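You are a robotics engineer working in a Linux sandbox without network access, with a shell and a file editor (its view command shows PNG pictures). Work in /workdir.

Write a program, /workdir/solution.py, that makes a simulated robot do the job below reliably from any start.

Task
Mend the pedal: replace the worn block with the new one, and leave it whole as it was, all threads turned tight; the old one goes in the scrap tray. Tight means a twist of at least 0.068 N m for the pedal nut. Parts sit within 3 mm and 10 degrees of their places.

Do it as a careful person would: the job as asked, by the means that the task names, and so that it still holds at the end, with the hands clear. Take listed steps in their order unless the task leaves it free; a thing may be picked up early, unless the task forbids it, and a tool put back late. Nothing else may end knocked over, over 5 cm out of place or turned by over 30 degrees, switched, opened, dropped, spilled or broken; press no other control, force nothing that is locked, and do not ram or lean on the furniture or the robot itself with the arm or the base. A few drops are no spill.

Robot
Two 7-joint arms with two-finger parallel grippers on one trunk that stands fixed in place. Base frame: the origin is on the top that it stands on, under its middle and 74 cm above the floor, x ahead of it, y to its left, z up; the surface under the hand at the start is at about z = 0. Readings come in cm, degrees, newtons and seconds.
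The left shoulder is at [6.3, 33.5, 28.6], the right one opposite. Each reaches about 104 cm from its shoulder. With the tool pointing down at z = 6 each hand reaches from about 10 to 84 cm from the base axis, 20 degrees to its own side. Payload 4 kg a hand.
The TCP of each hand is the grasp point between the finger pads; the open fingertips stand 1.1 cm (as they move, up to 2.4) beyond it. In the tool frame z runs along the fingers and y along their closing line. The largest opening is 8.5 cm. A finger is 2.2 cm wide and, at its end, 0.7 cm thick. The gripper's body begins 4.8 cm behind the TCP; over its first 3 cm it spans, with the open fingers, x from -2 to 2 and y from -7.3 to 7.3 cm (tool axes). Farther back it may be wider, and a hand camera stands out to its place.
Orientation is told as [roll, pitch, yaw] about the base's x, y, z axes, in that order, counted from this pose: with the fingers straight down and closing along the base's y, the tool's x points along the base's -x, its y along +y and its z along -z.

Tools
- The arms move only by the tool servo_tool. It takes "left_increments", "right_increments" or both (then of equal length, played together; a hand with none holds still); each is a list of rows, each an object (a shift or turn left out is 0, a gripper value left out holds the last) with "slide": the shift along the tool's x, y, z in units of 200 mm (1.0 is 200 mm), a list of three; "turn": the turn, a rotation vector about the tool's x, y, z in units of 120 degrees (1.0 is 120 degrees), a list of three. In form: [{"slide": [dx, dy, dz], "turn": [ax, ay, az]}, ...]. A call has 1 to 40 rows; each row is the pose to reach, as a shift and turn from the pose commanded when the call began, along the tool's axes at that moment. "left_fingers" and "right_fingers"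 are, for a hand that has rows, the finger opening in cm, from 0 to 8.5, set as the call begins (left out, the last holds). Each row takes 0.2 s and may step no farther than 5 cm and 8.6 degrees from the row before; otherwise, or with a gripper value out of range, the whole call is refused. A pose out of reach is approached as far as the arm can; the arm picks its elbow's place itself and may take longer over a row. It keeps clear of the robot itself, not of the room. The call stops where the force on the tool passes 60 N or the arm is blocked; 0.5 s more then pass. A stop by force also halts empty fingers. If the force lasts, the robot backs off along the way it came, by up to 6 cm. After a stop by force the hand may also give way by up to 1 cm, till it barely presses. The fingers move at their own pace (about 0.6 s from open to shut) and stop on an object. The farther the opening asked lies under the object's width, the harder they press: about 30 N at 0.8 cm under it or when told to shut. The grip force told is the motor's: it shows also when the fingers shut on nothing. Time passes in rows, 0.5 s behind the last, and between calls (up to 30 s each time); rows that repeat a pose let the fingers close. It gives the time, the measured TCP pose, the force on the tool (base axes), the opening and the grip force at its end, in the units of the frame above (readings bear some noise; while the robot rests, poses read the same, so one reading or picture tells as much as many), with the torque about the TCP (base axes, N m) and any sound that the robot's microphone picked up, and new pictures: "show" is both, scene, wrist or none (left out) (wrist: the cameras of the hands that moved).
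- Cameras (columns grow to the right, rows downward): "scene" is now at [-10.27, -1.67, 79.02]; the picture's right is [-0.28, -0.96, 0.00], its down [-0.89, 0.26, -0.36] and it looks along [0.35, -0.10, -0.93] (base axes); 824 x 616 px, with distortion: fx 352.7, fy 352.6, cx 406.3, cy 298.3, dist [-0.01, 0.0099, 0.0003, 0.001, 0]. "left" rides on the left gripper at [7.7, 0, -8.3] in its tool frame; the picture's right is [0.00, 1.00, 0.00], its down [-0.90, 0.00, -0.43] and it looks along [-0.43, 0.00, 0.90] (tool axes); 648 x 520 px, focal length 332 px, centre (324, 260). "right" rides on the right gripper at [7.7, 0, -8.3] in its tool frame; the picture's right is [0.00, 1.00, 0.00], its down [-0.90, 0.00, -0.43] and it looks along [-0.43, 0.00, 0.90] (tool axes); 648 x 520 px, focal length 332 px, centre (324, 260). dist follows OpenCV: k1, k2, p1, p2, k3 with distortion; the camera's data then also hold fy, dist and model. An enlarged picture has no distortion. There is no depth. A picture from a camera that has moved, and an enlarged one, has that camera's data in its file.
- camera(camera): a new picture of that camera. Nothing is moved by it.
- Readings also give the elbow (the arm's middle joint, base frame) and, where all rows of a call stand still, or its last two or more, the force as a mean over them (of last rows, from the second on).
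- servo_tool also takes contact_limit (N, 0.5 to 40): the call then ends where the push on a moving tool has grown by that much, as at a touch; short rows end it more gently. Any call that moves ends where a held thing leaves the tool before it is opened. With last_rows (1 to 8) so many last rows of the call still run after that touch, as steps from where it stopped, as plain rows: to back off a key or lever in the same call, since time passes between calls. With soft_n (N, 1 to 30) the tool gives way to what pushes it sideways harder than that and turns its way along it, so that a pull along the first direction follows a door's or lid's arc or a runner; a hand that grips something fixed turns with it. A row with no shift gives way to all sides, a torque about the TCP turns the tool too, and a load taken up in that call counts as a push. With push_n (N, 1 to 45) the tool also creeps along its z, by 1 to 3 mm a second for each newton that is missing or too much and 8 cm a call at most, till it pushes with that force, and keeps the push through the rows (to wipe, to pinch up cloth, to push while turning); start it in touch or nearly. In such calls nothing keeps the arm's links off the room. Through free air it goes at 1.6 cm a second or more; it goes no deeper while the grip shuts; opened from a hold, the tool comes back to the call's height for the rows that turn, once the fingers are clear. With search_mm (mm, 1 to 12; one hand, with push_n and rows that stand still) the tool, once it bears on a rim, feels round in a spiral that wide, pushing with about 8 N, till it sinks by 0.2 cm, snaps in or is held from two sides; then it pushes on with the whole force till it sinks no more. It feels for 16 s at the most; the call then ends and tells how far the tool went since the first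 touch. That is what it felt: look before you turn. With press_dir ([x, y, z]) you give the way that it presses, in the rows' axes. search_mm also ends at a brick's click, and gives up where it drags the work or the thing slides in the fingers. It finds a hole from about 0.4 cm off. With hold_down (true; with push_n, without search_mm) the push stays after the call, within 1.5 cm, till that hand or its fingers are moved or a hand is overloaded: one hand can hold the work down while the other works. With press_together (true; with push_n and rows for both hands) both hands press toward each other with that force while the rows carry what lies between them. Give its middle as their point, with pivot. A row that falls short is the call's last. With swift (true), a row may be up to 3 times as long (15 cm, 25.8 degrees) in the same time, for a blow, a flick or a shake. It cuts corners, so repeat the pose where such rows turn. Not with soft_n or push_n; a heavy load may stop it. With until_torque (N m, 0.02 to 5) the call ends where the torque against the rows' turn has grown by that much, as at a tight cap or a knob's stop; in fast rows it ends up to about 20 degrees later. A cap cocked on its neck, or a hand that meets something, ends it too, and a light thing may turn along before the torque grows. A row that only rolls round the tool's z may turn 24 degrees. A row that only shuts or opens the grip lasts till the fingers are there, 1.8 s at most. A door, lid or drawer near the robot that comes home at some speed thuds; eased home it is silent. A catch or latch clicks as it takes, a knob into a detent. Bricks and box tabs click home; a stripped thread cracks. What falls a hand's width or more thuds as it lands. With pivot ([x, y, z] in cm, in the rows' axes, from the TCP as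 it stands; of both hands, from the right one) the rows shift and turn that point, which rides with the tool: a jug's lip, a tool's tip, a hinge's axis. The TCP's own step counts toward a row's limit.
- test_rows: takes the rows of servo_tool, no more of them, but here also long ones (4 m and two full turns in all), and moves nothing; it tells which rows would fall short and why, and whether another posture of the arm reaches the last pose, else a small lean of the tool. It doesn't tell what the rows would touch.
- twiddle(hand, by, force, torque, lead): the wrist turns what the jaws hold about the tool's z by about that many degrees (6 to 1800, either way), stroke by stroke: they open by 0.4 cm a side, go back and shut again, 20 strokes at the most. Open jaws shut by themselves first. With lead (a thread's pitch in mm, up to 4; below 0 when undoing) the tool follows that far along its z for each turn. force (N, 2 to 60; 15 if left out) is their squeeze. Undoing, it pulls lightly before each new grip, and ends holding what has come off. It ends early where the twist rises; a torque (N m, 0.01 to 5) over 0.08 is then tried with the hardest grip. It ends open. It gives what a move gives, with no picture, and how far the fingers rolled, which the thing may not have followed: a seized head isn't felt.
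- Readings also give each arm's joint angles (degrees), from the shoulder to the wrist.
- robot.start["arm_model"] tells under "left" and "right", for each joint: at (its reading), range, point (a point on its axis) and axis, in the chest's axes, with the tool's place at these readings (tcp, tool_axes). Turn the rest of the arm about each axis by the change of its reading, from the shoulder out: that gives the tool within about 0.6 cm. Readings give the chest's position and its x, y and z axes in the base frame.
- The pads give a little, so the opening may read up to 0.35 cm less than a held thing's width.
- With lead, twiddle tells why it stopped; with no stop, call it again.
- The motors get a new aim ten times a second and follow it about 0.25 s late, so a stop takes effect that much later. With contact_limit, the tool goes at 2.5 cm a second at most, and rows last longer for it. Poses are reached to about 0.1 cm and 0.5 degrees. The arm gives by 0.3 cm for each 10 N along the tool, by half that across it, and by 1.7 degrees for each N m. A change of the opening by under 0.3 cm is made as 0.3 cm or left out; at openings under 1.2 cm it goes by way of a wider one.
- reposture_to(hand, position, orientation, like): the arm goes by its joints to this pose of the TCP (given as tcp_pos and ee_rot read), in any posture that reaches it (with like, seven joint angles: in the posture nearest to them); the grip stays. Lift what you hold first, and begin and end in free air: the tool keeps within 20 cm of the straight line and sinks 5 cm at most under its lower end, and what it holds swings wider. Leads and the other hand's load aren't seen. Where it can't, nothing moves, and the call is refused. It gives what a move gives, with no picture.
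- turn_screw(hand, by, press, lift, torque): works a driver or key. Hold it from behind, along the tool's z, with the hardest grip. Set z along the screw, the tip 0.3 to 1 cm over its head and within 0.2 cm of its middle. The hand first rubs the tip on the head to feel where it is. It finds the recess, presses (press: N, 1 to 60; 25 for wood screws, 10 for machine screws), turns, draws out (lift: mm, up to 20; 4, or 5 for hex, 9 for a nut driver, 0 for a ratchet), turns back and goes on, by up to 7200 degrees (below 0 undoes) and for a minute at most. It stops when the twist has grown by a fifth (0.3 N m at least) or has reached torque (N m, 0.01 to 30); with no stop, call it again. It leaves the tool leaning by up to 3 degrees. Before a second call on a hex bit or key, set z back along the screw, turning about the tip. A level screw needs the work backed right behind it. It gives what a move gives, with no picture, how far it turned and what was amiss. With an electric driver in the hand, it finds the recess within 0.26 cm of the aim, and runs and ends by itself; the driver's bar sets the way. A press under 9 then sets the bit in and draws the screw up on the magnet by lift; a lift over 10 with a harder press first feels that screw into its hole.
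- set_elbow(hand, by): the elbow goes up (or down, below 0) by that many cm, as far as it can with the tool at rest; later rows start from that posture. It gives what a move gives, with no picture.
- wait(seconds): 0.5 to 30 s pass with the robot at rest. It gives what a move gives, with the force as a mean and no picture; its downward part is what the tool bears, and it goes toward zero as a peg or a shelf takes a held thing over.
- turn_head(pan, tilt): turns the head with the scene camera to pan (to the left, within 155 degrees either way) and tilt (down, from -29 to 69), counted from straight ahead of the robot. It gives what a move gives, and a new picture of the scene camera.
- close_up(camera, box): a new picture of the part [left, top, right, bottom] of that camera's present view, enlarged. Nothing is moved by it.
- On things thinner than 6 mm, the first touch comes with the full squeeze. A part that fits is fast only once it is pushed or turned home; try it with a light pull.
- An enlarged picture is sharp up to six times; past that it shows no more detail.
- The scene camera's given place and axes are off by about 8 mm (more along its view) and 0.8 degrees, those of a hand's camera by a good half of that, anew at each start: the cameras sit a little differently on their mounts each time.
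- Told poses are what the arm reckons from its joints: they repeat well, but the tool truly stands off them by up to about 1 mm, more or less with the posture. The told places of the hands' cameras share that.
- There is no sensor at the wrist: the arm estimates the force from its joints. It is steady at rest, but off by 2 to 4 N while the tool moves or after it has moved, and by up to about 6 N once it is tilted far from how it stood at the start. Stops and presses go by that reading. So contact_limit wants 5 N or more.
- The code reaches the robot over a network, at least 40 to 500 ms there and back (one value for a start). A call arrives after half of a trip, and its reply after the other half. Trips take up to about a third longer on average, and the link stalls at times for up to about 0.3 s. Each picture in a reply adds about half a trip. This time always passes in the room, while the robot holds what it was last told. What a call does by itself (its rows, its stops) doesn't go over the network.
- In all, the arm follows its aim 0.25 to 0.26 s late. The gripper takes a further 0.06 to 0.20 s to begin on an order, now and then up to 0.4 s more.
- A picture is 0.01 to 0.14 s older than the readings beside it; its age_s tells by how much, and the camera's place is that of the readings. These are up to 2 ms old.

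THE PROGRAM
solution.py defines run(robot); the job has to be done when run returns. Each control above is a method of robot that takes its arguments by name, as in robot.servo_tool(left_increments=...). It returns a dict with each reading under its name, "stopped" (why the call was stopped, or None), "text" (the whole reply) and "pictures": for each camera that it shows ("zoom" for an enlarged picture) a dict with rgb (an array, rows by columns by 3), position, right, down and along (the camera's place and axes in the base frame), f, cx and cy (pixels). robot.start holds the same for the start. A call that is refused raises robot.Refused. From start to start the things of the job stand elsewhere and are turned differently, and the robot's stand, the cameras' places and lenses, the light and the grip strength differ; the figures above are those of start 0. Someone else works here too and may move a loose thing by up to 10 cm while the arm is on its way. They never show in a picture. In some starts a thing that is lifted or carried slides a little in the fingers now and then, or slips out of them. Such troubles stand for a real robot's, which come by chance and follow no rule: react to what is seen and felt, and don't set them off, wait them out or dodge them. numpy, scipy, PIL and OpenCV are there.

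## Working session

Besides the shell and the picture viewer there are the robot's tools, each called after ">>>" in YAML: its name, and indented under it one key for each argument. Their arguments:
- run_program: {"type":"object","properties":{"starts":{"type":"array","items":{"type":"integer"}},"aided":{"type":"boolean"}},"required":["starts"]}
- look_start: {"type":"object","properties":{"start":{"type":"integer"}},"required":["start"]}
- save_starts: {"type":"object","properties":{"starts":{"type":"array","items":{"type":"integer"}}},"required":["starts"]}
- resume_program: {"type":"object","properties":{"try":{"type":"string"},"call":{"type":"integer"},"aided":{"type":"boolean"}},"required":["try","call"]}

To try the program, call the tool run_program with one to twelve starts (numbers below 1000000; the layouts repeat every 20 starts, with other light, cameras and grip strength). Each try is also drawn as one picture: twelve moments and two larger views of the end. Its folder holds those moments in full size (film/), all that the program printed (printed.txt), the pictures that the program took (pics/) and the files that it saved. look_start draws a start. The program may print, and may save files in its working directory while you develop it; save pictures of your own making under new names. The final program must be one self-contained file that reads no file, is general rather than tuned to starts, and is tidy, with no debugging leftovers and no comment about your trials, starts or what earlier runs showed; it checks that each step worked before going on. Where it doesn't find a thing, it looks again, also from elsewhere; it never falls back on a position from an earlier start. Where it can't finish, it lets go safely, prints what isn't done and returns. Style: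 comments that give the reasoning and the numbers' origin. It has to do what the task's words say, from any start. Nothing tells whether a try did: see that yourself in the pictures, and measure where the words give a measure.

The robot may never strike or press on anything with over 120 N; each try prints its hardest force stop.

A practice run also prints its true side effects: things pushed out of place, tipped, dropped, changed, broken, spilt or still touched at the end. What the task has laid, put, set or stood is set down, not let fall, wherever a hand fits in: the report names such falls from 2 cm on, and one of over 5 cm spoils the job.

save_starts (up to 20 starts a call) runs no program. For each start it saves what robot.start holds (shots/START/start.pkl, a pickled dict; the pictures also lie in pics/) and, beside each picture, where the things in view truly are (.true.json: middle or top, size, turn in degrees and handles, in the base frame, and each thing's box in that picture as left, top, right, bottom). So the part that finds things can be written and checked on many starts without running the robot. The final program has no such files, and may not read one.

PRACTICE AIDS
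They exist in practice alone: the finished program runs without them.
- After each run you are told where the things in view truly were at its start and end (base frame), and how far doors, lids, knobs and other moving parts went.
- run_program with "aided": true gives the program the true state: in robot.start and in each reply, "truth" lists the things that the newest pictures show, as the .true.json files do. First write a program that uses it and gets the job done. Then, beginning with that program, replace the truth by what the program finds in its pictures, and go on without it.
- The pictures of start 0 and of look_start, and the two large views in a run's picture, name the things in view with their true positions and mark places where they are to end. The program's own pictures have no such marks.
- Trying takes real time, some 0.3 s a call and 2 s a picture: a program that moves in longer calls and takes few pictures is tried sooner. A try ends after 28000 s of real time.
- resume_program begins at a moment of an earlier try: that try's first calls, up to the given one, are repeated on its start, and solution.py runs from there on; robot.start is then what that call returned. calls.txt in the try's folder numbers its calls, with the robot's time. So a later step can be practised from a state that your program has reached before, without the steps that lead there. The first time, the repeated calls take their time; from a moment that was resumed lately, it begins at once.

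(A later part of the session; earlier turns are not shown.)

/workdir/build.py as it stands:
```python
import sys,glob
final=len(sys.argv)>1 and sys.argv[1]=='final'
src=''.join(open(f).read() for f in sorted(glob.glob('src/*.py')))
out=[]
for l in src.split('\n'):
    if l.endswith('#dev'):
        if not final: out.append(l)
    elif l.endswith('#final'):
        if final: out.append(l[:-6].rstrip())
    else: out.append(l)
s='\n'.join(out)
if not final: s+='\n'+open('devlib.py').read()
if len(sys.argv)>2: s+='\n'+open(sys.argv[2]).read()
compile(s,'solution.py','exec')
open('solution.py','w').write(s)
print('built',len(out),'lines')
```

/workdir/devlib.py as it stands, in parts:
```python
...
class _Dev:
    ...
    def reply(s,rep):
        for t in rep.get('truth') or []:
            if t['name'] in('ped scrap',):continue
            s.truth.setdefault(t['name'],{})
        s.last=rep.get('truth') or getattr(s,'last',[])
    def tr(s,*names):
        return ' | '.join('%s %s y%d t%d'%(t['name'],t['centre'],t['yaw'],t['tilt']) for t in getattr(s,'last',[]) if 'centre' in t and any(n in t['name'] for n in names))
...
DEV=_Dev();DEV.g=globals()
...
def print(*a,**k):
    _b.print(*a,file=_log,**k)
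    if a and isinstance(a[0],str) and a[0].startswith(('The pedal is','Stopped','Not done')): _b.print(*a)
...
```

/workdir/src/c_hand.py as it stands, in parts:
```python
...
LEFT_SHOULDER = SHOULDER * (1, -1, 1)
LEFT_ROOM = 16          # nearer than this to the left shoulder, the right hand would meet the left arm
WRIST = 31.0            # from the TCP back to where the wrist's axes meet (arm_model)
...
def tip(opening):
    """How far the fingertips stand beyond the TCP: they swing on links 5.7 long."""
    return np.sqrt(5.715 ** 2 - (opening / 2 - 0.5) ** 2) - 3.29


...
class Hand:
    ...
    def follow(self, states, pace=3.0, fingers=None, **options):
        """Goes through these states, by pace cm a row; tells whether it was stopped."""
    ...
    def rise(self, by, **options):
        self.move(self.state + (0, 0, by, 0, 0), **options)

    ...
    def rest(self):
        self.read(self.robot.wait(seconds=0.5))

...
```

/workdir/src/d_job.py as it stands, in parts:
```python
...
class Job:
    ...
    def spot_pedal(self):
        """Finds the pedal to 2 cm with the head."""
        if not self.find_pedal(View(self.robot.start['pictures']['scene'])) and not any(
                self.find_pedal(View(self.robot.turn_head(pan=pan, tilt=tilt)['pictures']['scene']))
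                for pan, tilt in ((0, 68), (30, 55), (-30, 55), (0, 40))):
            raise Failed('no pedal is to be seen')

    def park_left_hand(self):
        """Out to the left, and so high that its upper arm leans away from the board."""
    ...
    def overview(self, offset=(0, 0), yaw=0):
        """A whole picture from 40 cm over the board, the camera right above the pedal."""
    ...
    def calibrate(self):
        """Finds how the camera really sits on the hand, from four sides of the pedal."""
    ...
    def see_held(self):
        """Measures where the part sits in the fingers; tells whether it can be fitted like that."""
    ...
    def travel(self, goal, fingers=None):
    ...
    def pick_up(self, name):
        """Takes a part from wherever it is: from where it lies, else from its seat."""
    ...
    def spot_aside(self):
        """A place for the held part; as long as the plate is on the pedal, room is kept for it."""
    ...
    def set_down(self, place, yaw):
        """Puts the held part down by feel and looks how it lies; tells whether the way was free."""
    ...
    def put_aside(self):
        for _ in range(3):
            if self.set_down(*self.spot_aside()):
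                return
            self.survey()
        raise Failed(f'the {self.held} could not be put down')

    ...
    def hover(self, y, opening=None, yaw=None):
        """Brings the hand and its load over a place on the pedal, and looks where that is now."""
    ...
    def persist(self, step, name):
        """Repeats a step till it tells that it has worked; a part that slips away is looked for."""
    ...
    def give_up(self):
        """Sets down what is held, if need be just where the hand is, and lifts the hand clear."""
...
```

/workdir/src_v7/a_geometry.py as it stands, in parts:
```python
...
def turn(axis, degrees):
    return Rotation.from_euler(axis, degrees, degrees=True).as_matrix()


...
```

```bash
cd /workdir && cat > tip_new.py <<'EOF'
def run(robot):
    job = Job(robot); hand = job.hand; name = 'new block'
    job.spot_pedal(); job.park_left_hand(); job.calibrate()
    try:
        for each in ('cap', 'first nut', 'second nut', 'end plate'): job.persist(job.strip, each)
        job.persist(job.scrap, 'worn block')
        job.pick_up(name); job.see_held()
        place, yaw = job.spot_aside()
        job.set_down(place, yaw)
        T = job.lying[name]; ahead = turn('z', yaw)[:, 0]
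        state = np.array([*(T[:3, 3] - 3.5 * ahead + (0, 0, 6.8 + tip(0))), yaw, 0])
        job.travel(state, fingers=0)
        hand.follow([state + (*(5 * ahead), 0, 0)], pace=0.3); hand.rest(); hand.rest()
        hand.rise(8)
        DEV.got(robot.camera(camera='scene'))
        print('INJECT tipped ->', DEV.tr('new block'), '| pedal', job.pedal[:2, 3].round(1))
        job.persist(job.refit, name)
        print('INJECT refitted', DEV.tr('new block', 'worn'), round(hand.reply['clock']))
        job.overview()
        print('The pedal is fine')
    except (Failed, robot.Refused) as failure:
        DEV.trouble(); print('Stopped', failure); job.give_up(); DEV.fail()
EOF
python3 build.py dev tip_new.py
```

```text
built 1809 lines
```

>>> run_program:
  starts: [1,4,9]
  aided: true

```text
start 1: the program ran to its end; ended at 503 s after 233 calls; force stops 0; side effects: none; picture: runs/055_start1/film.png
truly, at the start (base frame, cm): rubber block middle [23.5, 16.3, 9.4], turned -90.0 degrees; new block middle [23.5, 21.4, 4.7], turned 31.0 degrees; end plate middle [23.5, 13.0, 13.3], turned -90.0 degrees; pedal nut middle [23.5, 16.3, 14.0], turned -90.0 degrees; pedal nut middle [23.5, 9.7, 14.0], turned -90.0 degrees; pedal cap middle [23.5, 13.0, 14.2], turned -90.0 degrees; worn block middle [23.5, 9.7, 9.4], turned -90.0 degrees; ped scrap top [23.0, -3.5, 1.3], turned -90.0 degrees; pedal leaflet middle [48.8, 11.6, 13.3], turned -98.0 degrees; scrap tray middle [23.0, -3.5, 2.3], turned -90.0 degrees; pedal body middle [23.5, 13.0, 7.5], turned -90.0 degrees; pedal board middle [23.0, 13.0, 0.8], turned -90.0 degrees
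truly, at the end (base frame, cm): rubber block middle [23.5, 16.2, 9.4], turned -90.0 degrees; new block middle [18.0, 21.1, 4.7], turned 30.0 degrees; end plate middle [28.0, 29.9, 1.1], turned -89.0 degrees; pedal nut middle [30.0, 24.9, 1.5], turned -91.0 degrees; pedal cap middle [25.9, -13.1, 0.7], turned -90.0 degrees; worn block middle [23.0, -3.4, 5.1], turned -90.0 degrees; ped scrap top [23.0, -3.5, 1.3], turned -90.0 degrees; pedal body middle [23.5, 12.9, 7.5], turned -90.0 degrees; pedal board middle [23.0, 13.0, 0.8], turned -90.0 degrees; scrap tray middle [23.0, -3.5, 2.3], turned -90.0 degrees; pedal leaflet middle [48.8, 11.6, 13.3], turned -98.0 degrees
Stopped the arm did not get where it was sent

start 4: the program ran to its end; ended at 622 s after 322 calls; force stops 0; side effects: none; picture: runs/055_start4/film.png
truly, at the start (base frame, cm): rubber block middle [23.5, 11.3, 9.4], turned -90.0 degrees; new block middle [22.9, 30.8, 4.7], turned 140.0 degrees; end plate middle [23.5, 8.0, 13.3], turned -90.0 degrees; pedal nut middle [23.5, 11.3, 14.0], turned -90.0 degrees; pedal nut middle [23.5, 4.7, 14.0], turned -90.0 degrees; pedal cap middle [23.5, 8.0, 14.2], turned -90.0 degrees; worn block middle [23.5, 4.7, 9.4], turned -90.0 degrees; ped scrap top [23.0, -8.5, 1.3], turned -90.0 degrees; pedal leaflet middle [45.6, 16.1, 13.3], turned -92.0 degrees; scrap tray middle [23.0, -8.5, 2.3], turned -90.0 degrees; pedal body middle [23.5, 8.0, 7.5], turned -90.0 degrees; pedal board middle [23.0, 8.0, 0.8], turned -90.0 degrees
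truly, at the end (base frame, cm): rubber block middle [23.5, 11.3, 9.4], turned -90.0 degrees; new block middle [23.5, 4.6, 9.4], turned 90.0 degrees; end plate middle [17.9, 19.0, 1.1], turned -31.0 degrees; pedal nut middle [28.8, 26.0, 1.5], turned 30.0 degrees; pedal nut middle [31.0, -18.0, 0.6], turned 180.0 degrees; pedal cap middle [28.9, 21.0, 1.6], turned -150.0 degrees; worn block middle [23.1, -8.4, 5.1], turned -90.0 degrees; ped scrap top [23.0, -8.5, 1.3], turned -90.0 degrees; pedal leaflet middle [45.6, 16.1, 13.3], turned -92.0 degrees; pedal body middle [23.5, 8.0, 7.5], turned -90.0 degrees; pedal board middle [23.0, 8.0, 0.8], turned -90.0 degrees; scrap tray middle [23.0, -8.5, 2.3], turned -90.0 degrees
The pedal is fine

start 9: the program ran to its end; ended at 684 s after 308 calls; force stops 0; side effects: none; picture: runs/055_start9/film.png
truly, at the start (base frame, cm): rubber block middle [28.5, 11.3, 9.4], turned -90.0 degrees; new block middle [34.4, 27.3, 4.7], turned -92.0 degrees; end plate middle [28.5, 8.0, 13.3], turned -90.0 degrees; pedal nut middle [28.5, 11.3, 14.0], turned -90.0 degrees; pedal nut middle [28.5, 4.7, 14.0], turned -90.0 degrees; pedal cap middle [28.5, 8.0, 14.2], turned -90.0 degrees; worn block middle [28.5, 4.7, 9.4], turned -90.0 degrees; ped scrap top [28.0, -8.5, 1.3], turned -90.0 degrees; pedal leaflet middle [54.4, 5.4, 13.3], turned -100.0 degrees; scrap tray middle [28.0, -8.5, 2.3], turned -90.0 degrees; pedal body middle [28.5, 8.0, 7.5], turned -90.0 degrees; pedal board middle [28.0, 8.0, 0.8], turned -90.0 degrees
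truly, at the end (base frame, cm): rubber block middle [28.4, 11.3, 9.4], turned -90.0 degrees; new block middle [28.4, 4.7, 9.4], turned 90.0 degrees; end plate middle [22.9, 20.2, 1.1], turned -120.0 degrees; pedal nut middle [26.8, 27.1, 1.5], turned -60.0 degrees; pedal nut middle [33.8, 19.1, 1.5], turned 60.0 degrees; pedal cap middle [31.0, -19.0, 0.7], turned -90.0 degrees; worn block middle [28.1, -8.3, 5.1], turned -90.0 degrees; ped scrap top [28.0, -8.5, 1.3], turned -90.0 degrees; pedal body middle [28.4, 8.0, 7.5], turned -90.0 degrees; pedal leaflet middle [54.4, 5.4, 13.3], turned -100.0 degrees; pedal board middle [28.0, 8.0, 0.8], turned -90.0 degrees; scrap tray middle [28.0, -8.5, 2.3], turned -90.0 degrees
The pedal is fine
```

```bash
cd /workdir && for d in runs/055_start*; do echo == $d; grep -E 'INJECT|TROUBLE|Stopped|DRAG |SHORT|searched|set down new' $d/log.txt | sed 's/| scrap tray.* t0//; s/| pedal.*//; s/ F \[.*//' | cut -c1-160 | head -24; done; grep -A1 SHORT runs/055_start1/log.txt runs/054_start1/log.txt runs/054_start12/log.txt | grep -v SHORT | cut -c1-300
```

```text
== runs/055_start1
[ 487.6] set down new block: p [17.77 21.34  9.11] yaw -60.3 tilt -7.5 w 2.33
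[ 494.6] SHORT of [ 16.3  24.1  10.1 -60.    0. ]: p [17.68 21.51 19.37] yaw -59.8 tilt -7.2 w 0.00
[ 495.5] SHORT of [ 16.3  24.1  10.1 -60.    0. ]: p [17.67 21.54 19.2 ] yaw -59.8 tilt -7.2 w 0.00
   TROUBLE move <- travel <- run <run_path>.Failed: the arm did not get where it was sent
Stopped the arm did not get where it was sent
== runs/055_start4
[ 452.4] set down new block: p [17.07  3.94  8.85] yaw -180.4 tilt 0.1 w 2.33
INJECT tipped -> new block [13.2, 4.0, 2.1] y90 t90 
[ 519.5] set down new block: p [22.13 27.18  3.29] yaw -120.0 tilt 0.0 w 2.28
[ 558.8] set down new block: p [ 18.83 -20.57   3.55] yaw -60.3 tilt 58.9 w 2.33
[ 604.8] searched new block: over home 3.10: p [23.54  5.33 16.91] yaw -90.0 tilt -15.1 w 2.33
[ 611.7] searched new block: over home 0.35: p [23.51  5.31 14.16] yaw -90.1 tilt -15.0 w 2.33
INJECT refitted new block [23.5, 4.6, 9.4] y90 t0 | worn block [23.1, -8.4, 5.1] y-90 t0 618
== runs/055_start9
[ 505.5] set down new block: p [22.03  2.99  8.81] yaw -180.0 tilt 0.3 w 2.27
INJECT tipped -> new block [17.5, 3.1, 2.0] y0 t103 
[ 575.9] set down new block: p [ 22.84 -18.67   3.1 ] yaw -269.8 tilt 11.5 w 2.27
[ 626.6] set down new block: p [20.76  7.98  8.46] yaw -179.8 tilt 59.3 w 2.27
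INJECT refitted new block [28.4, 4.7, 9.4] y90 t180 | worn block [28.1, -8.3, 5.1] y-90 t0 677
runs/055_start1/log.txt-['right hand out of reach, approached as far as the arm can: row 3 (row 3: the arm would meet the other arm; short by 1.4 cm and 3.0 degrees)', "right joints allow a turn about the tool's z of: [240.0, 0.0]"]
runs/055_start1/log.txt-['right hand out of reach, approached as far as the arm can: row 1 (row 1: the arm would meet the other arm; short by 2.3 cm and 2.0 degrees)', "right joints allow a turn about the tool's z of: [240.0, 0.0]"]
--
runs/054_start1/log.txt-['right hand out of reach, approached as far as the arm can: row 2 (row 2: the arm would meet the other arm; short by 0.2 cm and 6.0 degrees)', "right joints allow a turn about the tool's z of: [0.0, 0.0]"]
--
runs/054_start12/log.txt-["right hand out of reach, approached as far as the arm can: row 1 (row 1: the arm would meet the robot's body; short by 0.1 cm and 7.0 degrees)", "right joints allow a turn about the tool's z of: [0.0, -330.0]"]
runs/054_start12/log.txt-["right hand out of reach, approached as far as the arm can: row 1 (row 1: the arm would meet the robot's body; short by 0.1 cm and 7.0 degrees)", "right joints allow a turn about the tool's z of: [0.0, -330.0]"]
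```

```bash
cd /workdir && sed -i 's/^LEFT_ROOM = 16 /LEFT_ROOM = 18 /' src/c_hand.py && (echo "SEED=3; STRIP=['cap','first nut','second nut']; TRIALS=['end plate']*5"; cat drop.py) > /tmp/x.py && python3 build.py dev /tmp/x.py
```

```text
built 1809 lines
```

>>> run_program:
  starts: [19,7,5,13,1,14]
  aided: true

```text
start 19: the program ran to its end; ended at 801 s after 433 calls; force stops 0; side effects: none; picture: runs/056_start19/film.png
truly, at the start (base frame, cm): rubber block middle [28.5, 11.3, 9.4], turned -90.0 degrees; new block middle [29.9, 16.7, 4.7], turned -134.0 degrees; end plate middle [28.5, 8.0, 13.3], turned -90.0 degrees; pedal nut middle [28.5, 11.3, 14.0], turned -90.0 degrees; pedal nut middle [28.5, 4.7, 14.0], turned -90.0 degrees; pedal cap middle [28.5, 8.0, 14.2], turned -90.0 degrees; worn block middle [28.5, 4.7, 9.4], turned -90.0 degrees; ped scrap top [28.0, -8.5, 1.3], turned -90.0 degrees; pedal leaflet middle [49.4, 9.8, 13.3], turned -89.0 degrees; scrap tray middle [28.0, -8.5, 2.3], turned -90.0 degrees; pedal body middle [28.5, 8.0, 7.5], turned -90.0 degrees; pedal board middle [28.0, 8.0, 0.8], turned -90.0 degrees
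truly, at the end (base frame, cm): rubber block middle [28.6, 11.4, 9.4], turned -90.0 degrees; new block middle [30.0, 16.9, 4.7], turned -134.0 degrees; end plate middle [36.6, 5.5, 1.1], turned 128.0 degrees; pedal nut middle [30.0, -18.0, 0.6], turned 180.0 degrees; pedal nut middle [21.1, 18.3, 1.5], turned 90.0 degrees; pedal cap middle [33.0, 28.2, 1.6], turned -87.0 degrees; worn block middle [28.6, 4.9, 9.4], turned -90.0 degrees; ped scrap top [28.0, -8.4, 1.3], turned -90.0 degrees; pedal body middle [28.6, 8.1, 7.5], turned -90.0 degrees; pedal board middle [28.1, 8.2, 0.8], turned -90.0 degrees; pedal leaflet middle [49.4, 9.7, 13.3], turned -89.0 degrees; scrap tray middle [28.0, -8.4, 2.3], turned -90.0 degrees
Stopped a part slipped out of the fingers

start 7: the program ran to its end; ended at 601 s after 313 calls; force stops 0; side effects: none; picture: runs/056_start7/film.png
truly, at the start (base frame, cm): rubber block middle [23.5, 21.3, 9.4], turned -90.0 degrees; new block middle [24.5, 9.9, 4.7], turned -1.0 degrees; end plate middle [23.5, 18.0, 13.3], turned -90.0 degrees; pedal nut middle [23.5, 21.3, 14.0], turned -90.0 degrees; pedal nut middle [23.5, 14.7, 14.0], turned -90.0 degrees; pedal cap middle [23.5, 18.0, 14.2], turned -90.0 degrees; worn block middle [23.5, 14.7, 9.4], turned -90.0 degrees; ped scrap top [23.0, 1.5, 1.3], turned -90.0 degrees; pedal leaflet middle [47.0, 8.5, 13.3], turned -92.0 degrees; scrap tray middle [23.0, 1.5, 2.3], turned -90.0 degrees; pedal body middle [23.5, 18.0, 7.5], turned -90.0 degrees; pedal board middle [23.0, 18.0, 0.8], turned -90.0 degrees
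truly, at the end (base frame, cm): rubber block middle [23.6, 21.3, 9.4], turned -90.0 degrees; new block middle [24.5, 9.9, 4.7], turned -1.0 degrees; end plate middle [29.7, -12.2, 0.2], turned -131.0 degrees; pedal nut middle [31.2, -16.0, 0.6], turned -120.0 degrees; pedal nut middle [20.2, -8.1, 0.6], turned -1.0 degrees; pedal cap middle [29.1, 30.0, 1.6], turned 180.0 degrees; worn block middle [23.6, 14.7, 9.4], turned -90.0 degrees; ped scrap top [23.0, 1.5, 1.3], turned -90.0 degrees; scrap tray middle [23.0, 1.5, 2.3], turned -90.0 degrees; pedal leaflet middle [47.0, 8.5, 13.3], turned -92.0 degrees; pedal body middle [23.6, 18.0, 7.5], turned -90.0 degrees; pedal board middle [23.0, 18.0, 0.8], turned -90.0 degrees
Stopped a part slipped out of the fingers

start 5: the program ran to its end; ended at 4310 s after 2294 calls; force stops 0; side effects: none; picture: runs/056_start5/film.png
truly, at the start (base frame, cm): rubber block middle [28.5, 11.3, 9.4], turned -90.0 degrees; new block middle [34.3, 16.7, 4.7], turned 158.0 degrees; end plate middle [28.5, 8.0, 13.3], turned -90.0 degrees; pedal nut middle [28.5, 11.3, 14.0], turned -90.0 degrees; pedal nut middle [28.5, 4.7, 14.0], turned -90.0 degrees; pedal cap middle [28.5, 8.0, 14.2], turned -90.0 degrees; worn block middle [28.5, 4.7, 9.4], turned -90.0 degrees; ped scrap top [28.0, -8.5, 1.3], turned -90.0 degrees; pedal leaflet middle [53.2, 6.1, 13.3], turned -87.0 degrees; pedal body middle [28.5, 8.0, 7.5], turned -90.0 degrees; scrap tray middle [28.0, -8.5, 2.3], turned -90.0 degrees; pedal board middle [28.0, 8.0, 0.8], turned -90.0 degrees
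truly, at the end (base frame, cm): rubber block middle [28.4, 11.3, 9.4], turned -90.0 degrees; new block middle [34.3, 16.7, 4.7], turned 158.0 degrees; end plate middle [24.2, 12.9, 2.6], turned -101.0 degrees; pedal nut middle [33.9, 27.1, 1.5], turned -120.0 degrees; pedal nut middle [22.9, 26.1, 1.5], turned -150.0 degrees; pedal cap middle [28.8, 27.1, 1.6], turned -120.0 degrees; worn block middle [28.4, 4.7, 9.4], turned -90.0 degrees; ped scrap top [28.0, -8.5, 1.3], turned -90.0 degrees; pedal body middle [28.4, 8.0, 7.5], turned -90.0 degrees; pedal board middle [28.0, 8.0, 0.8], turned -90.0 degrees; scrap tray middle [28.0, -8.5, 2.3], turned -90.0 degrees; pedal leaflet middle [53.2, 6.1, 13.3], turned -87.0 degrees
Stopped the end plate could not be picked up

start 13: the program ran to its end; ended at 4831 s after 2529 calls; force stops 0; side effects: none; picture: runs/056_start13/film.png
truly, at the start (base frame, cm): rubber block middle [28.5, 11.3, 9.4], turned -90.0 degrees; new block middle [36.4, 25.0, 4.7], turned -55.0 degrees; end plate middle [28.5, 8.0, 13.3], turned -90.0 degrees; pedal nut middle [28.5, 11.3, 14.0], turned -90.0 degrees; pedal nut middle [28.5, 4.7, 14.0], turned -90.0 degrees; pedal cap middle [28.5, 8.0, 14.2], turned -90.0 degrees; worn block middle [28.5, 4.7, 9.4], turned -90.0 degrees; ped scrap top [28.0, -8.5, 1.3], turned -90.0 degrees; pedal leaflet middle [51.1, 2.9, 13.3], turned -92.0 degrees; scrap tray middle [28.0, -8.5, 2.3], turned -90.0 degrees; pedal body middle [28.5, 8.0, 7.5], turned -90.0 degrees; pedal board middle [28.0, 8.0, 0.8], turned -90.0 degrees
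truly, at the end (base frame, cm): rubber block middle [28.7, 11.3, 9.4], turned -88.0 degrees; new block middle [36.5, 25.0, 4.7], turned -55.0 degrees; end plate middle [24.5, 13.3, 2.6], turned -98.0 degrees; pedal nut middle [31.2, -19.1, 0.6], turned 180.0 degrees; pedal nut middle [33.9, 19.0, 1.5], turned 60.0 degrees; pedal cap middle [26.8, 27.0, 1.6], turned -151.0 degrees; worn block middle [28.7, 4.7, 9.4], turned -90.0 degrees; ped scrap top [28.1, -8.5, 1.3], turned -90.0 degrees; pedal body middle [28.7, 8.0, 7.5], turned -90.0 degrees; pedal board middle [28.1, 8.0, 0.8], turned -90.0 degrees; scrap tray middle [28.1, -8.5, 2.3], turned -90.0 degrees; pedal leaflet middle [51.1, 2.9, 13.3], turned -92.0 degrees
Stopped the end plate could not be picked up

start 1: the program ran to its end; ended at 1011 s after 511 calls; force stops 0; side effects: none; picture: runs/056_start1/film.png
truly, at the start (base frame, cm): rubber block middle [23.5, 16.3, 9.4], turned -90.0 degrees; new block middle [23.5, 21.4, 4.7], turned 31.0 degrees; end plate middle [23.5, 13.0, 13.3], turned -90.0 degrees; pedal nut middle [23.5, 16.3, 14.0], turned -90.0 degrees; pedal nut middle [23.5, 9.7, 14.0], turned -90.0 degrees; pedal cap middle [23.5, 13.0, 14.2], turned -90.0 degrees; worn block middle [23.5, 9.7, 9.4], turned -90.0 degrees; ped scrap top [23.0, -3.5, 1.3], turned -90.0 degrees; pedal leaflet middle [48.8, 11.6, 13.3], turned -98.0 degrees; scrap tray middle [23.0, -3.5, 2.3], turned -90.0 degrees; pedal body middle [23.5, 13.0, 7.5], turned -90.0 degrees; pedal board middle [23.0, 13.0, 0.8], turned -90.0 degrees
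truly, at the end (base frame, cm): rubber block middle [23.5, 16.3, 9.4], turned -90.0 degrees; new block middle [23.5, 21.4, 4.7], turned 31.0 degrees; end plate middle [27.9, 32.0, 1.1], turned -150.0 degrees; pedal nut middle [38.0, 26.7, 0.5], turned -78.0 degrees; pedal nut middle [32.0, -15.0, 0.6], turned -121.0 degrees; pedal cap middle [20.0, -16.1, 0.7], turned -91.0 degrees; worn block middle [23.5, 9.7, 9.4], turned -90.0 degrees; ped scrap top [23.0, -3.5, 1.3], turned -90.0 degrees; pedal body middle [23.5, 13.0, 7.5], turned -90.0 degrees; pedal leaflet middle [48.8, 11.6, 13.3], turned -98.0 degrees; pedal board middle [23.0, 13.0, 0.8], turned -90.0 degrees; scrap tray middle [23.0, -3.5, 2.3], turned -90.0 degrees
The pedal is fine

start 14: the program ran to its end; ended at 902 s after 484 calls; force stops 0; side effects: none; picture: runs/056_start14/film.png
truly, at the start (base frame, cm): rubber block middle [23.5, 16.3, 9.4], turned -90.0 degrees; new block middle [24.5, 31.4, 4.7], turned 66.0 degrees; end plate middle [23.5, 13.0, 13.3], turned -90.0 degrees; pedal nut middle [23.5, 16.3, 14.0], turned -90.0 degrees; pedal nut middle [23.5, 9.7, 14.0], turned -90.0 degrees; pedal cap middle [23.5, 13.0, 14.2], turned -90.0 degrees; worn block middle [23.5, 9.7, 9.4], turned -90.0 degrees; ped scrap top [23.0, -3.5, 1.3], turned -90.0 degrees; pedal leaflet middle [50.4, 8.5, 13.3], turned -98.0 degrees; scrap tray middle [23.0, -3.5, 2.3], turned -90.0 degrees; pedal body middle [23.5, 13.0, 7.5], turned -90.0 degrees; pedal board middle [23.0, 13.0, 0.8], turned -90.0 degrees
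truly, at the end (base frame, cm): rubber block middle [23.5, 16.2, 9.4], turned -90.0 degrees; new block middle [24.5, 31.4, 4.7], turned 66.0 degrees; end plate middle [29.0, -16.0, 0.2], turned -121.0 degrees; pedal nut middle [17.1, 5.0, 1.5], turned 0.0 degrees; pedal nut middle [32.0, -22.0, 0.6], turned -120.0 degrees; pedal cap middle [30.1, 25.0, 1.6], turned -179.0 degrees; worn block middle [23.5, 9.6, 9.4], turned -90.0 degrees; ped scrap top [23.0, -3.5, 1.3], turned -90.0 degrees; pedal body middle [23.5, 12.9, 7.5], turned -90.0 degrees; pedal leaflet middle [50.4, 8.5, 13.3], turned -98.0 degrees; pedal board middle [23.0, 13.0, 0.8], turned -90.0 degrees; scrap tray middle [23.0, -3.5, 2.3], turned -90.0 degrees
The pedal is fine
```

```bash
cd /workdir && for d in runs/056_start*; do echo == $d; grep -E 'INJECT|TROUBLE|Stopped|DRAG |SHORT|REGAINED|DROPPED' $d/log.txt | sed 's/| pedal \[.*//; s/: p .*//; s/ from \[[^]]*\]//' | cut -c1-150 | uniq | head -22; done
```

```text
== runs/056_start1
[ 413.2] REGAINED end plate end plate foot~[0.05 0.   1.72] t1 (hand tilt 0)
INJECT 0 end plate share 0.70 -> end plate [29.4, 28.1, 1.1] y-29 t0 
[ 473.4] SHORT of [  29.5   29.2    6.7 -208.3   -7.3]
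[ 490.2] DRAG end plate by [-3.4  2.9]
[ 516.6] REGAINED end plate end plate foot~[-0.06  0.03  2.37] t0 (hand tilt 0)
INJECT 1 end plate share 0.15 -> end plate [23.8, 15.3, 14.3] y-104 t0 
[ 567.1] REGAINED end plate end plate foot~[-0.06 -0.01  1.88] t0 (hand tilt -0)
INJECT 2 end plate share 0.40 -> end plate [33.6, 18.4, 0.9] y-140 t12 
[ 603.7] SHORT of [ 3.320e+01  1.810e+01  6.600e+00 -1.397e+02  1.000e-01]
[ 638.4] DRAG end plate by [ 2.1 11.8]
[ 668.2] DROPPED end plate
[ 718.9] DROPPED end plate
[ 743.8] DRAG end plate by [0.8 1.3]
[ 761.4] DRAG end plate by [ 0.3 -1.5]
[ 765.6] SHORT of [ 36.9  29.6   6.9 -45.    0.4]
[ 827.9] DRAG end plate by [-0.3  1.5]
[ 853.4] REGAINED end plate end plate foot~[-0.1  -0.03  2.41] t0 (hand tilt 0)
INJECT 3 end plate share 0.70 -> end plate [28.0, 26.2, 1.1] y-91 t0 
[ 916.5] DRAG end plate by [-0.8  4.4]
[ 945.4] REGAINED end plate end plate foot~[-0.13  0.01  2.37] t0 (hand tilt 0)
INJECT 4 end plate share 1.00 -> end plate [26.0, 31.7, 1.1] y180 t0 
[ 986.4] REGAINED end plate end plate foot~[-0.05 -0.02  2.35] t0 (hand tilt 0)
== runs/056_start13
[ 376.2] REGAINED end plate end plate foot~[ 0.09 -0.04  1.73] t1 (hand tilt -0)
INJECT 0 end plate share 0.70 -> end plate [24.9, 16.6, 2.5] y-69 t20 
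[ 425.5] REGAINED end plate end plate foot~[-0.32  0.    1.2 ] t19 (hand tilt -15)
INJECT 1 end plate share 0.15 -> end plate [20.1, 9.5, 1.1] y-97 t0 
[ 448.7] DRAG end plate by [1.6 8.9]
[ 492.8] REGAINED end plate end plate foot~[-0.1   0.01  2.26] t0 (hand tilt 0)
INJECT 2 end plate share 0.70 -> end plate [24.5, 13.3, 2.6] y-98 t90 
   TROUBLE pick_up <- regain <- persist <run_path>.Failed: the end plate could not be picked up
   TROUBLE pick_up <- regain <- persist <- run <run_path>.Failed: the end plate could not be picked up
Stopped the end plate could not be picked up
== runs/056_start14
[ 395.9] REGAINED end plate end plate foot~[ 0.1  -0.05  1.74] t1 (hand tilt 0)
INJECT 0 end plate share 0.15 -> end plate [38.0, 6.1, 0.2] y-116 t180 
[ 418.0] DRAG end plate by [-1.5  2.6]
[ 434.6] DRAG end plate by [-0.5  3. ]
[ 451.8] DRAG end plate by [-0.3  1.5]
[ 467.8] DRAG end plate by [0.5 3. ]
[ 484.9] DRAG end plate by [-0.5  3. ]
[ 524.4] DRAG end plate by [0.8 4.4]
[ 547.0] DRAG end plate by [-0.8  4.4]
   TROUBLE pick_up <- regain <- persist <run_path>.Failed: the end plate could not be picked up
[ 577.5] DROPPED end plate
[ 630.3] REGAINED end plate end plate foot~[ 0.3  -0.14  2.27] t180 (hand tilt 0)
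INJECT 1 end plate share 1.00 -> end plate [30.3, -15.3, 0.2] y-112 t180 
[ 678.9] REGAINED end plate end plate foot~[ 0.04 -0.05  2.29] t180 (hand tilt 0)
INJECT 2 end plate share 1.00 -> end plate [29.3, -15.8, 0.2] y-120 t180 
[ 725.9] REGAINED end plate end plate foot~[ 0.1  -0.02  2.24] t180 (hand tilt 0)
INJECT 3 end plate share 0.00 -> end plate [32.1, 13.6, 1.1] y-61 t180 
[ 770.6] DRAG end plate by [4.2 1.5]
[ 799.8] DRAG end plate by [-0.3  1.5]
[ 815.3] DRAG end plate by [2.2 3.9]
[ 841.4] REGAINED end plate end plate foot~[ 0.05 -0.04  2.26] t180 (hand tilt -0)
INJECT 4 end plate share 0.00 -> end plate [23.8, 11.5, 14.3] y-90 t180 
== runs/056_start19
[ 382.0] REGAINED end plate end plate foot~[0.05 0.11 1.83] t1 (hand tilt 0)
INJECT 0 end plate share 0.40 -> end plate [26.1, 16.1, 2.9] y-103 t17 
[ 430.2] DRAG end plate by [-1.3  7.4]
[ 481.3] DRAG end plate by [-1.3  7.4]
[ 510.7] REGAINED end plate end plate foot~[-0.12  0.05  2.27] t0 (hand tilt 0)
INJECT 1 end plate share 0.70 -> end plate [25.5, 20.1, 1.1] y-90 t0 
[ 567.2] DRAG end plate by [-0.8  4.4]
[ 615.7] DRAG end plate by [0.5 3. ]
[ 637.7] REGAINED end plate end plate foot~[-0.14  0.07  2.26] t0 (hand tilt -0)
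INJECT 2 end plate share 0.70 -> end plate [25.6, 20.4, 1.1] y-91 t0 
[ 668.8] DROPPED end plate
[ 723.9] DRAG end plate by [-0.8  4.4]
[ 772.9] DRAG end plate by [0.8 1.3]
[ 794.8] REGAINED end plate end plate foot~[-0.06  0.16  2.31] t1 (hand tilt 0)
   TROUBLE play <- <genexpr> <- follow <- move <- travel <- run <run_path>.Dropped: a part slipped out of the fingers
Stopped a part slipped out of the fingers
== runs/056_start5
[ 365.4] REGAINED end plate end plate foot~[0.07 0.06 1.85] t0 (hand tilt -0)
INJECT 0 end plate share 0.40 -> end plate [25.0, 11.9, 3.9] y-83 t0 
[ 408.0] DRAG end plate by [-3.   5.2]
[ 544.6] DRAG end plate by [-1.3  7.4]
   TROUBLE pick_up <- regain <- persist <run_path>.Failed: the end plate could not be picked up
   TROUBLE pick_up <- regain <- persist <- run <run_path>.Failed: the end plate could not be picked up
Stopped the end plate could not be picked up
== runs/056_start7
[ 398.2] REGAINED end plate end plate foot~[-0.05  0.08  1.88] t1 (hand tilt 0)
INJECT 0 end plate share 0.70 -> end plate [27.9, -2.1, 3.9] y-112 t0 
[ 448.8] REGAINED end plate end plate foot~[0.06 0.01 0.98] t0 (hand tilt -0)
INJECT 1 end plate share 1.00 -> end plate [28.0, -11.7, 0.2] y-121 t0 
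[ 496.9] REGAINED end plate end plate foot~[0.02 0.04 2.35] t0 (hand tilt 0)
INJECT 2 end plate share 1.00 -> end plate [28.0, -10.4, 0.2] y-121 t0 
[ 546.3] REGAINED end plate end plate foot~[-0.08  0.    2.34] t0 (hand tilt 0)
INJECT 3 end plate share 1.00 -> end plate [28.8, -12.0, 0.2] y-120 t0 
[ 594.9] REGAINED end plate end plate foot~[-0.43  0.06  2.36] t0 (hand tilt 0)
   TROUBLE play <- <genexpr> <- follow <- move <- travel <- run <run_path>.Dropped: a part slipped out of the fingers
Stopped a part slipped out of the fingers
```

```bash
cd /workdir && for s in 7 19 1 14; do echo == $s; grep -v 'doubt\|fit#\|pedal truth' runs/056_start$s/log.txt | grep -B9 'DROPPED\|Dropped: ' | sed 's/ el \[[^]]*\]//' | cut -c1-170 | head -34; done
```

```text
== 7
      truth end plate [28.8, -12.0, 0.2] y-120 t0
[ 591.4] touched ground, error 0.03: p [ 29.04 -11.69   2.1 ] yaw -119.5 tilt -0.1 w 5.00 F [-2.   1.9  1.7]  
[ 592.8] closed on end plate: p [ 29.07 -11.66   2.35] yaw -119.4 tilt 0.5 w 3.40 F [-1.6  0.8  5.3]  
      in hand [-0.47  0.    2.31] rot [-0.2 -0.5  0.2] -> [-0.45 -0.01  2.33] rot [-0.2 -0.2  0.2] q 0.90 truth end plate foot~[-0.43  0.06  2.36] t0 (hand tilt 0)
[ 594.9] REGAINED end plate end plate foot~[-0.43  0.06  2.36] t0 (hand tilt 0): p [ 29.06 -11.7    4.61] yaw -119.5 tilt 0.0 w 3.40 F [-1.3  0.8 -2.2]  
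   spot for end plate [  28.4  -10.7    2.4 -120.     0.2] need 2
   SLID end plate [-0.48 -0.03  2.21] t0 -> [-3.53  3.26 19.14] t0 at 597.7 (held 2.8 s)
   STOP stopped in row 8 (right hand): the held thing left the tool; the commanded pose is now the measured one
   HEARD ['heard: thud']
   TROUBLE play <- <genexpr> <- follow <- move <- travel <- run <run_path>.Dropped: a part slipped out of the fingers
Stopped a part slipped out of the fingers

    return any(self.play(self.rows_for(path[first:first + 40]), fingers, **options)
               for first in range(1, len(path), 40))
  File "solution.py", line 564, in <genexpr>
    return any(self.play(self.rows_for(path[first:first + 40]), fingers, **options)
               ~~~~~~~~~^^^^^^^^^^^^^^^^^^^^^^^^^^^^^^^^^^^^^^^^^^^^^^^^^^^^^^^^^^^
  File "solution.py", line 527, in play
    raise Dropped('a part slipped out of the fingers')
<run_path>.Dropped: a part slipped out of the fingers
== 19
INJECT 2 end plate share 0.70 from [ 25.5  19.2  18.7 -90.    0. ] -> end plate [25.6, 20.4, 1.1] y-91 t0 | pedal [28.4  8. ]
      truth end plate [25.6, 20.4, 1.1] y-91 t0
      truth end plate [25.6, 20.4, 1.1] y-91 t0
   grasp end plate [ 25.5  21.2   2.6 -90.5   0. ] -0.7 0 merit 2.3
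      truth end plate [25.6, 20.4, 1.1] y-91 t0
      truth end plate [25.6, 20.4, 1.1] y-91 t0
[ 666.0] touched ground, error 0.02: p [25.53 21.06  2.91] yaw -90.8 tilt 0.0 w 5.04 F [-1.2 -0.1  0.7]  
[ 667.4] closed on end plate: p [25.81 21.09  3.14] yaw -90.8 tilt 0.1 w 3.71 F [ 2.2 -0.   1.1]  
   STOP stopped in row 3 (right hand): the held thing left the tool; the commanded pose is now the measured one
[ 668.8] DROPPED end plate: p [25.84 21.03  3.3 ] yaw -90.5 tilt 0.0 w 3.71 F [-0.7 -2.1 -1.1]  
--
      truth end plate [25.5, 24.8, 1.1] y-96 t0
      truth end plate [25.5, 24.8, 1.1] y-96 t0
[ 791.3] touched ground, error 0.03: p [25.44 24.81  2.91] yaw -95.8 tilt 0.0 w 5.09 F [ 0.6 -0.3  1.4]  
[ 792.7] closed on end plate: p [25.33 24.94  3.2 ] yaw -95.9 tilt 0.1 w 3.39 F [-0.7 -0.8  3.4]  
      in hand [-0.12 -0.    2.35] rot [ 0.4 -0.1 -0.2] -> [-0.1   0.    2.38] rot [ 0.4 -0.1 -0.1] q 0.90 truth end plate foot~[-0.06  0.16  2.31] t1 (hand tilt 0)
[ 794.8] REGAINED end plate end plate foot~[-0.06  0.16  2.31] t1 (hand tilt 0): p [25.35 24.86  5.36] yaw -95.9 tilt 0.3 w 3.39 F [ 0.  -0.5 -1.2]  
   spot for end plate [ 23.8  25.2   3.2 -90.    0.1] need 2
   SLID end plate [-0.07  0.06  2.16] t1 -> [-4.77  8.11 16.89] t33 at 798.1 (held 3.3 s)
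   STOP stopped in row 11 (right hand): the held thing left the tool; the commanded pose is now the measured one
   TROUBLE play <- <genexpr> <- follow <- move <- travel <- run <run_path>.Dropped: a part slipped out of the fingers
Stopped a part slipped out of the fingers

    return any(self.play(self.rows_for(path[first:first + 40]), fingers, **options)
               for first in range(1, len(path), 40))
  File "solution.py", line 564, in <genexpr>
    return any(self.play(self.rows_for(path[first:first + 40]), fingers, **options)
               ~~~~~~~~~^^^^^^^^^^^^^^^^^^^^^^^^^^^^^^^^^^^^^^^^^^^^^^^^^^^^^^^^^^^
  File "solution.py", line 527, in play
    raise Dropped('a part slipped out of the fingers')
<run_path>.Dropped: a part slipped out of the fingers
== 1
   MOVED end plate [35.1 17.3  0.7] -> [37.2 28.6  0.2] y-136 t0 at 645.1 tcp [37.67, 29.04, 2.66]
      truth end plate [37.2, 28.6, 0.2] y-136 t0
[ 647.2] DRAGGED: p [37.63 29.06  7.84] yaw -179.9 tilt 15.2 w 0.00 F [-0.3 -1.7 -3. ]  end plate [37.2, 28.6, 0.2] y-136 t0
   grasp end plate [  37.2   28.6    1.9 -135.4    7.5] -0.35 0 merit 1.7
      truth end plate [37.2, 28.6, 0.2] y-136 t0
      truth end plate [37.2, 28.6, 0.2] y-136 t0
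[ 665.1] touched ground, error 0.01: p [37.26 28.61  2.23] yaw -135.6 tilt 7.6 w 4.99 F [ 1.3 -1.2 -0.8]  
[ 666.9] closed on end plate: p [37.26 28.67  2.47] yaw -135.6 tilt 7.8 w 3.41 F [ 0.9 -1.9  1.2]  
   STOP stopped in row 3 (right hand): the held thing left the tool; the commanded pose is now the measured one
[ 668.2] DROPPED end plate: p [37.32 28.69  3.12] yaw -135.6 tilt 7.7 w 0.00 F [-1.2 -3.1 -1.3]  
--
[ 696.0] touched ground, error 0.01: p [37.23 28.59  2.22] yaw -135.4 tilt 7.2 w 5.04 F [ 0.  -0.3 -0.2]  
   STOP stopped in row 2 (right hand): the held thing left the tool; the commanded pose is now the measured one
[ 698.0] closed on end plate: p [37.41 28.67  2.81] yaw -135.6 tilt 7.6 w 0.00 F [ 0.2 -2.8  3.3]  
   grasp end plate [  37.2   28.5    1.9 -135.6    7.5] -0.35 0 merit 0.8
      truth end plate [36.7, 29.1, 0.2] y-135 t0
      truth end plate [36.7, 29.1, 0.2] y-135 t0
[ 716.0] touched ground, error -0.02: p [36.79 29.11  2.22] yaw -134.7 tilt 7.5 w 4.97 F [-1.2 -2.3  0.1]  
[ 717.5] closed on end plate: p [36.92 29.17  2.47] yaw -134.7 tilt 7.9 w 3.41 F [-1.5 -2.   2.3]  
   STOP stopped in row 3 (right hand): the held thing left the tool; the commanded pose is now the measured one
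[ 718.9] DROPPED end plate: p [36.8  29.14  3.05] yaw -134.7 tilt 7.7 w 0.00 F [-1.7 -0.8 -2. ]  
== 14
   MOVED end plate [37.7 15.7  0.2] -> [37.3 18.2  0.2] y-119 t180 at 550.0 tcp [37.03, 19.99, 2.61]
      truth end plate [37.3, 18.2, 0.2] y-119 t180
[ 551.8] DRAGGED: p [37.04 19.96  6.56] yaw -30.2 tilt 0.1 w 0.00 F [-1.3  1.4  0.6]  end plate [37.3, 18.2, 0.2] y-119 t180
   TROUBLE pick_up <- regain <- persist <run_path>.Failed: the end plate could not be picked up
   grasp end plate [  37.3   17.9    1.8 -119.4   22.5] -0.7 0 merit 1.1
      truth end plate [37.3, 18.2, 0.2] y-119 t180
      truth end plate [37.3, 18.2, 0.2] y-119 t180
[ 575.0] touched ground, error -0.01: p [37.23 17.92  2.3 ] yaw -118.9 tilt 22.6 w 5.04 F [-1.3  0.7  2.5]  
[ 576.4] closed on end plate: p [37.26 17.95  2.63] yaw -118.8 tilt 22.7 w 3.25 F [-0.3 -0.5  6. ]  
[ 577.5] DROPPED end plate: p [37.18 17.9   2.63] yaw -118.7 tilt 22.5 w 0.00 F [-1.  -0.7  1.5]  
```

```bash
cd /workdir && for r in 047 042 041 040 038 027 026 025; do for d in runs/${r}_start*; do f=$d/log.txt; [ -f $f ] || f=$d/printed.txt; if ! grep -q INJECT $f; then grep -H 'SLID \|DROPPED' $f | sed 's/: p .*//; s/runs.//; s/.log.txt//; s/.printed.txt//' | cut -c1-140; fi; done; done | head -60; ls runs | cut -d_ -f1 | uniq -c | tr '\n' ' '
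```

```text
047_start112:   SLID new block [ 0.26 -0.05  4.45] t0 -> [0.24 0.   4.49] t7 at 461.1 (held 3.4 s)
047_start112:   SLID second nut [ 0.06 -0.04  1.98] t0 -> [ 0.   -0.01  2.  ] t7 at 737.4 (held 6.8 s)
047_start113:   SLID end plate [-0.1   0.03  2.17] t1 -> [ 1.19 -6.83 17.68] t180 at 548.0 (held 3.7 s)
047_start113:[ 548.0] DROPPED end plate
047_start114:   SLID end plate [-0.05  0.1   2.16] t0 -> [-0.    0.03  2.19] t6 at 502.6 (held 9.5 s)
047_start114:   SLID end plate [-0.01  0.12  2.24] t5 -> [-0.04  0.12  2.14] t0 at 510.2 (held 17.1 s)
047_start130:   SLID worn block [-0.01  0.04  4.2 ] t0 -> [ 7.39 -0.22 19.85] t29 at 413.2 (held 1.7 s)
047_start130:[ 413.2] DROPPED worn block
027_start17:   SLID second nut [-0.04 -0.03  2.  ] t9 -> [-0.04 -0.03  1.99] t1 at 396.2 (held 18.5 s)
027_start18:   SLID cap [-0.    0.02  2.2 ] t0 -> [-0.17 -0.01  1.78] t0 at 957.6 (held 12.4 s)
027_start18:   SLID cap [ 0.01 -0.01  2.17] t1 -> [-0.08 -0.01  1.85] t0 at 982.5 (held 11.4 s)
027_start18:   SLID cap [ 0.09 -0.    2.18] t1 -> [-0.03  0.02  1.73] t0 at 1006.6 (held 11.1 s)
027_start7:   SLID new block [-0.45 -0.01  4.27] t0 -> [-0.45  0.    4.21] t15 at 460.4 (held 2.6 s)
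027_start7:   SLID new block [-0.49  0.03  4.22] t0 -> [-0.47 -0.02  4.56] t0 at 480.1 (held 22.3 s)
026_start17:   SLID end plate [ 0.08 -0.06  1.85] t1 -> [ 0.37 -0.25  5.54] t0 at 425.7 (held 4.5 s)
026_start17:[ 425.7] DROPPED end plate
026_start17:   SLID new block [-0.32 -0.06  4.94] t0 -> [-0.1   0.    5.35] t4 at 705.2 (held 9.9 s)
026_start4:   SLID new block [-0.18 -0.01  4.49] t0 -> [ 0.05 -0.01  4.79] t4 at 592.4 (held 6.7 s)
026_start7:   SLID new block [-0.21 -0.01  4.96] t1 -> [-0.09 -0.03  5.25] t3 at 648.4 (held 8.8 s)
026_start7:   SLID new block [-0.39  0.01  4.6 ] t1 -> [-0.25 -0.01  4.91] t3 at 1330.7 (held 8.5 s)
      1 002       1 003       1 004       1 005       1 006       1 007       1 008       1 009       1 010       1 011       1 012       1 013       1 014       1 015       1 016       4 017       2 018       4 019       2 020       1 021       1 022       6 023       2 024       1 025       8 026       4 027       2 028       2 029       2 030       2 031       8 032       3 033       2 034       2 035       4 036       4 037       4 038      10 039       3 040       2 041       4 042       4 043       4 044       4 045       6 046      12 047       6 048       1 049       1 050       1 051       1 052       6 053       6 054       3 055       6 056 
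```

```bash
cd /workdir && cat > carry.py <<'EOF'
def run(robot):
    job = Job(robot); hand = job.hand
    job.spot_pedal(); job.park_left_hand(); job.calibrate()
    def trip(name):
        job.pick_up(name); job.see_held()
        print('INJECT carry', name, DEV.held_truth(), 'w %.2f' % hand.width, round(hand.reply['clock']))
        job.hover(0); job.used = []
        job.put_aside(); return True
    try:
        for name in ('cap', 'first nut', 'second nut', 'end plate'): job.persist(job.strip, name)
        for trial in range(COUNT):
            for name in NAMES: job.persist(trip, name)
        job.overview()
        print('The pedal is fine')
    except (Failed, robot.Refused) as failure:
        DEV.trouble(); print('Stopped', failure); DEV.fail()
EOF
(echo "COUNT=12; NAMES=['end plate','cap']"; cat carry.py) > /tmp/x.py && python3 build.py dev /tmp/x.py
```

```text
built 1809 lines
```

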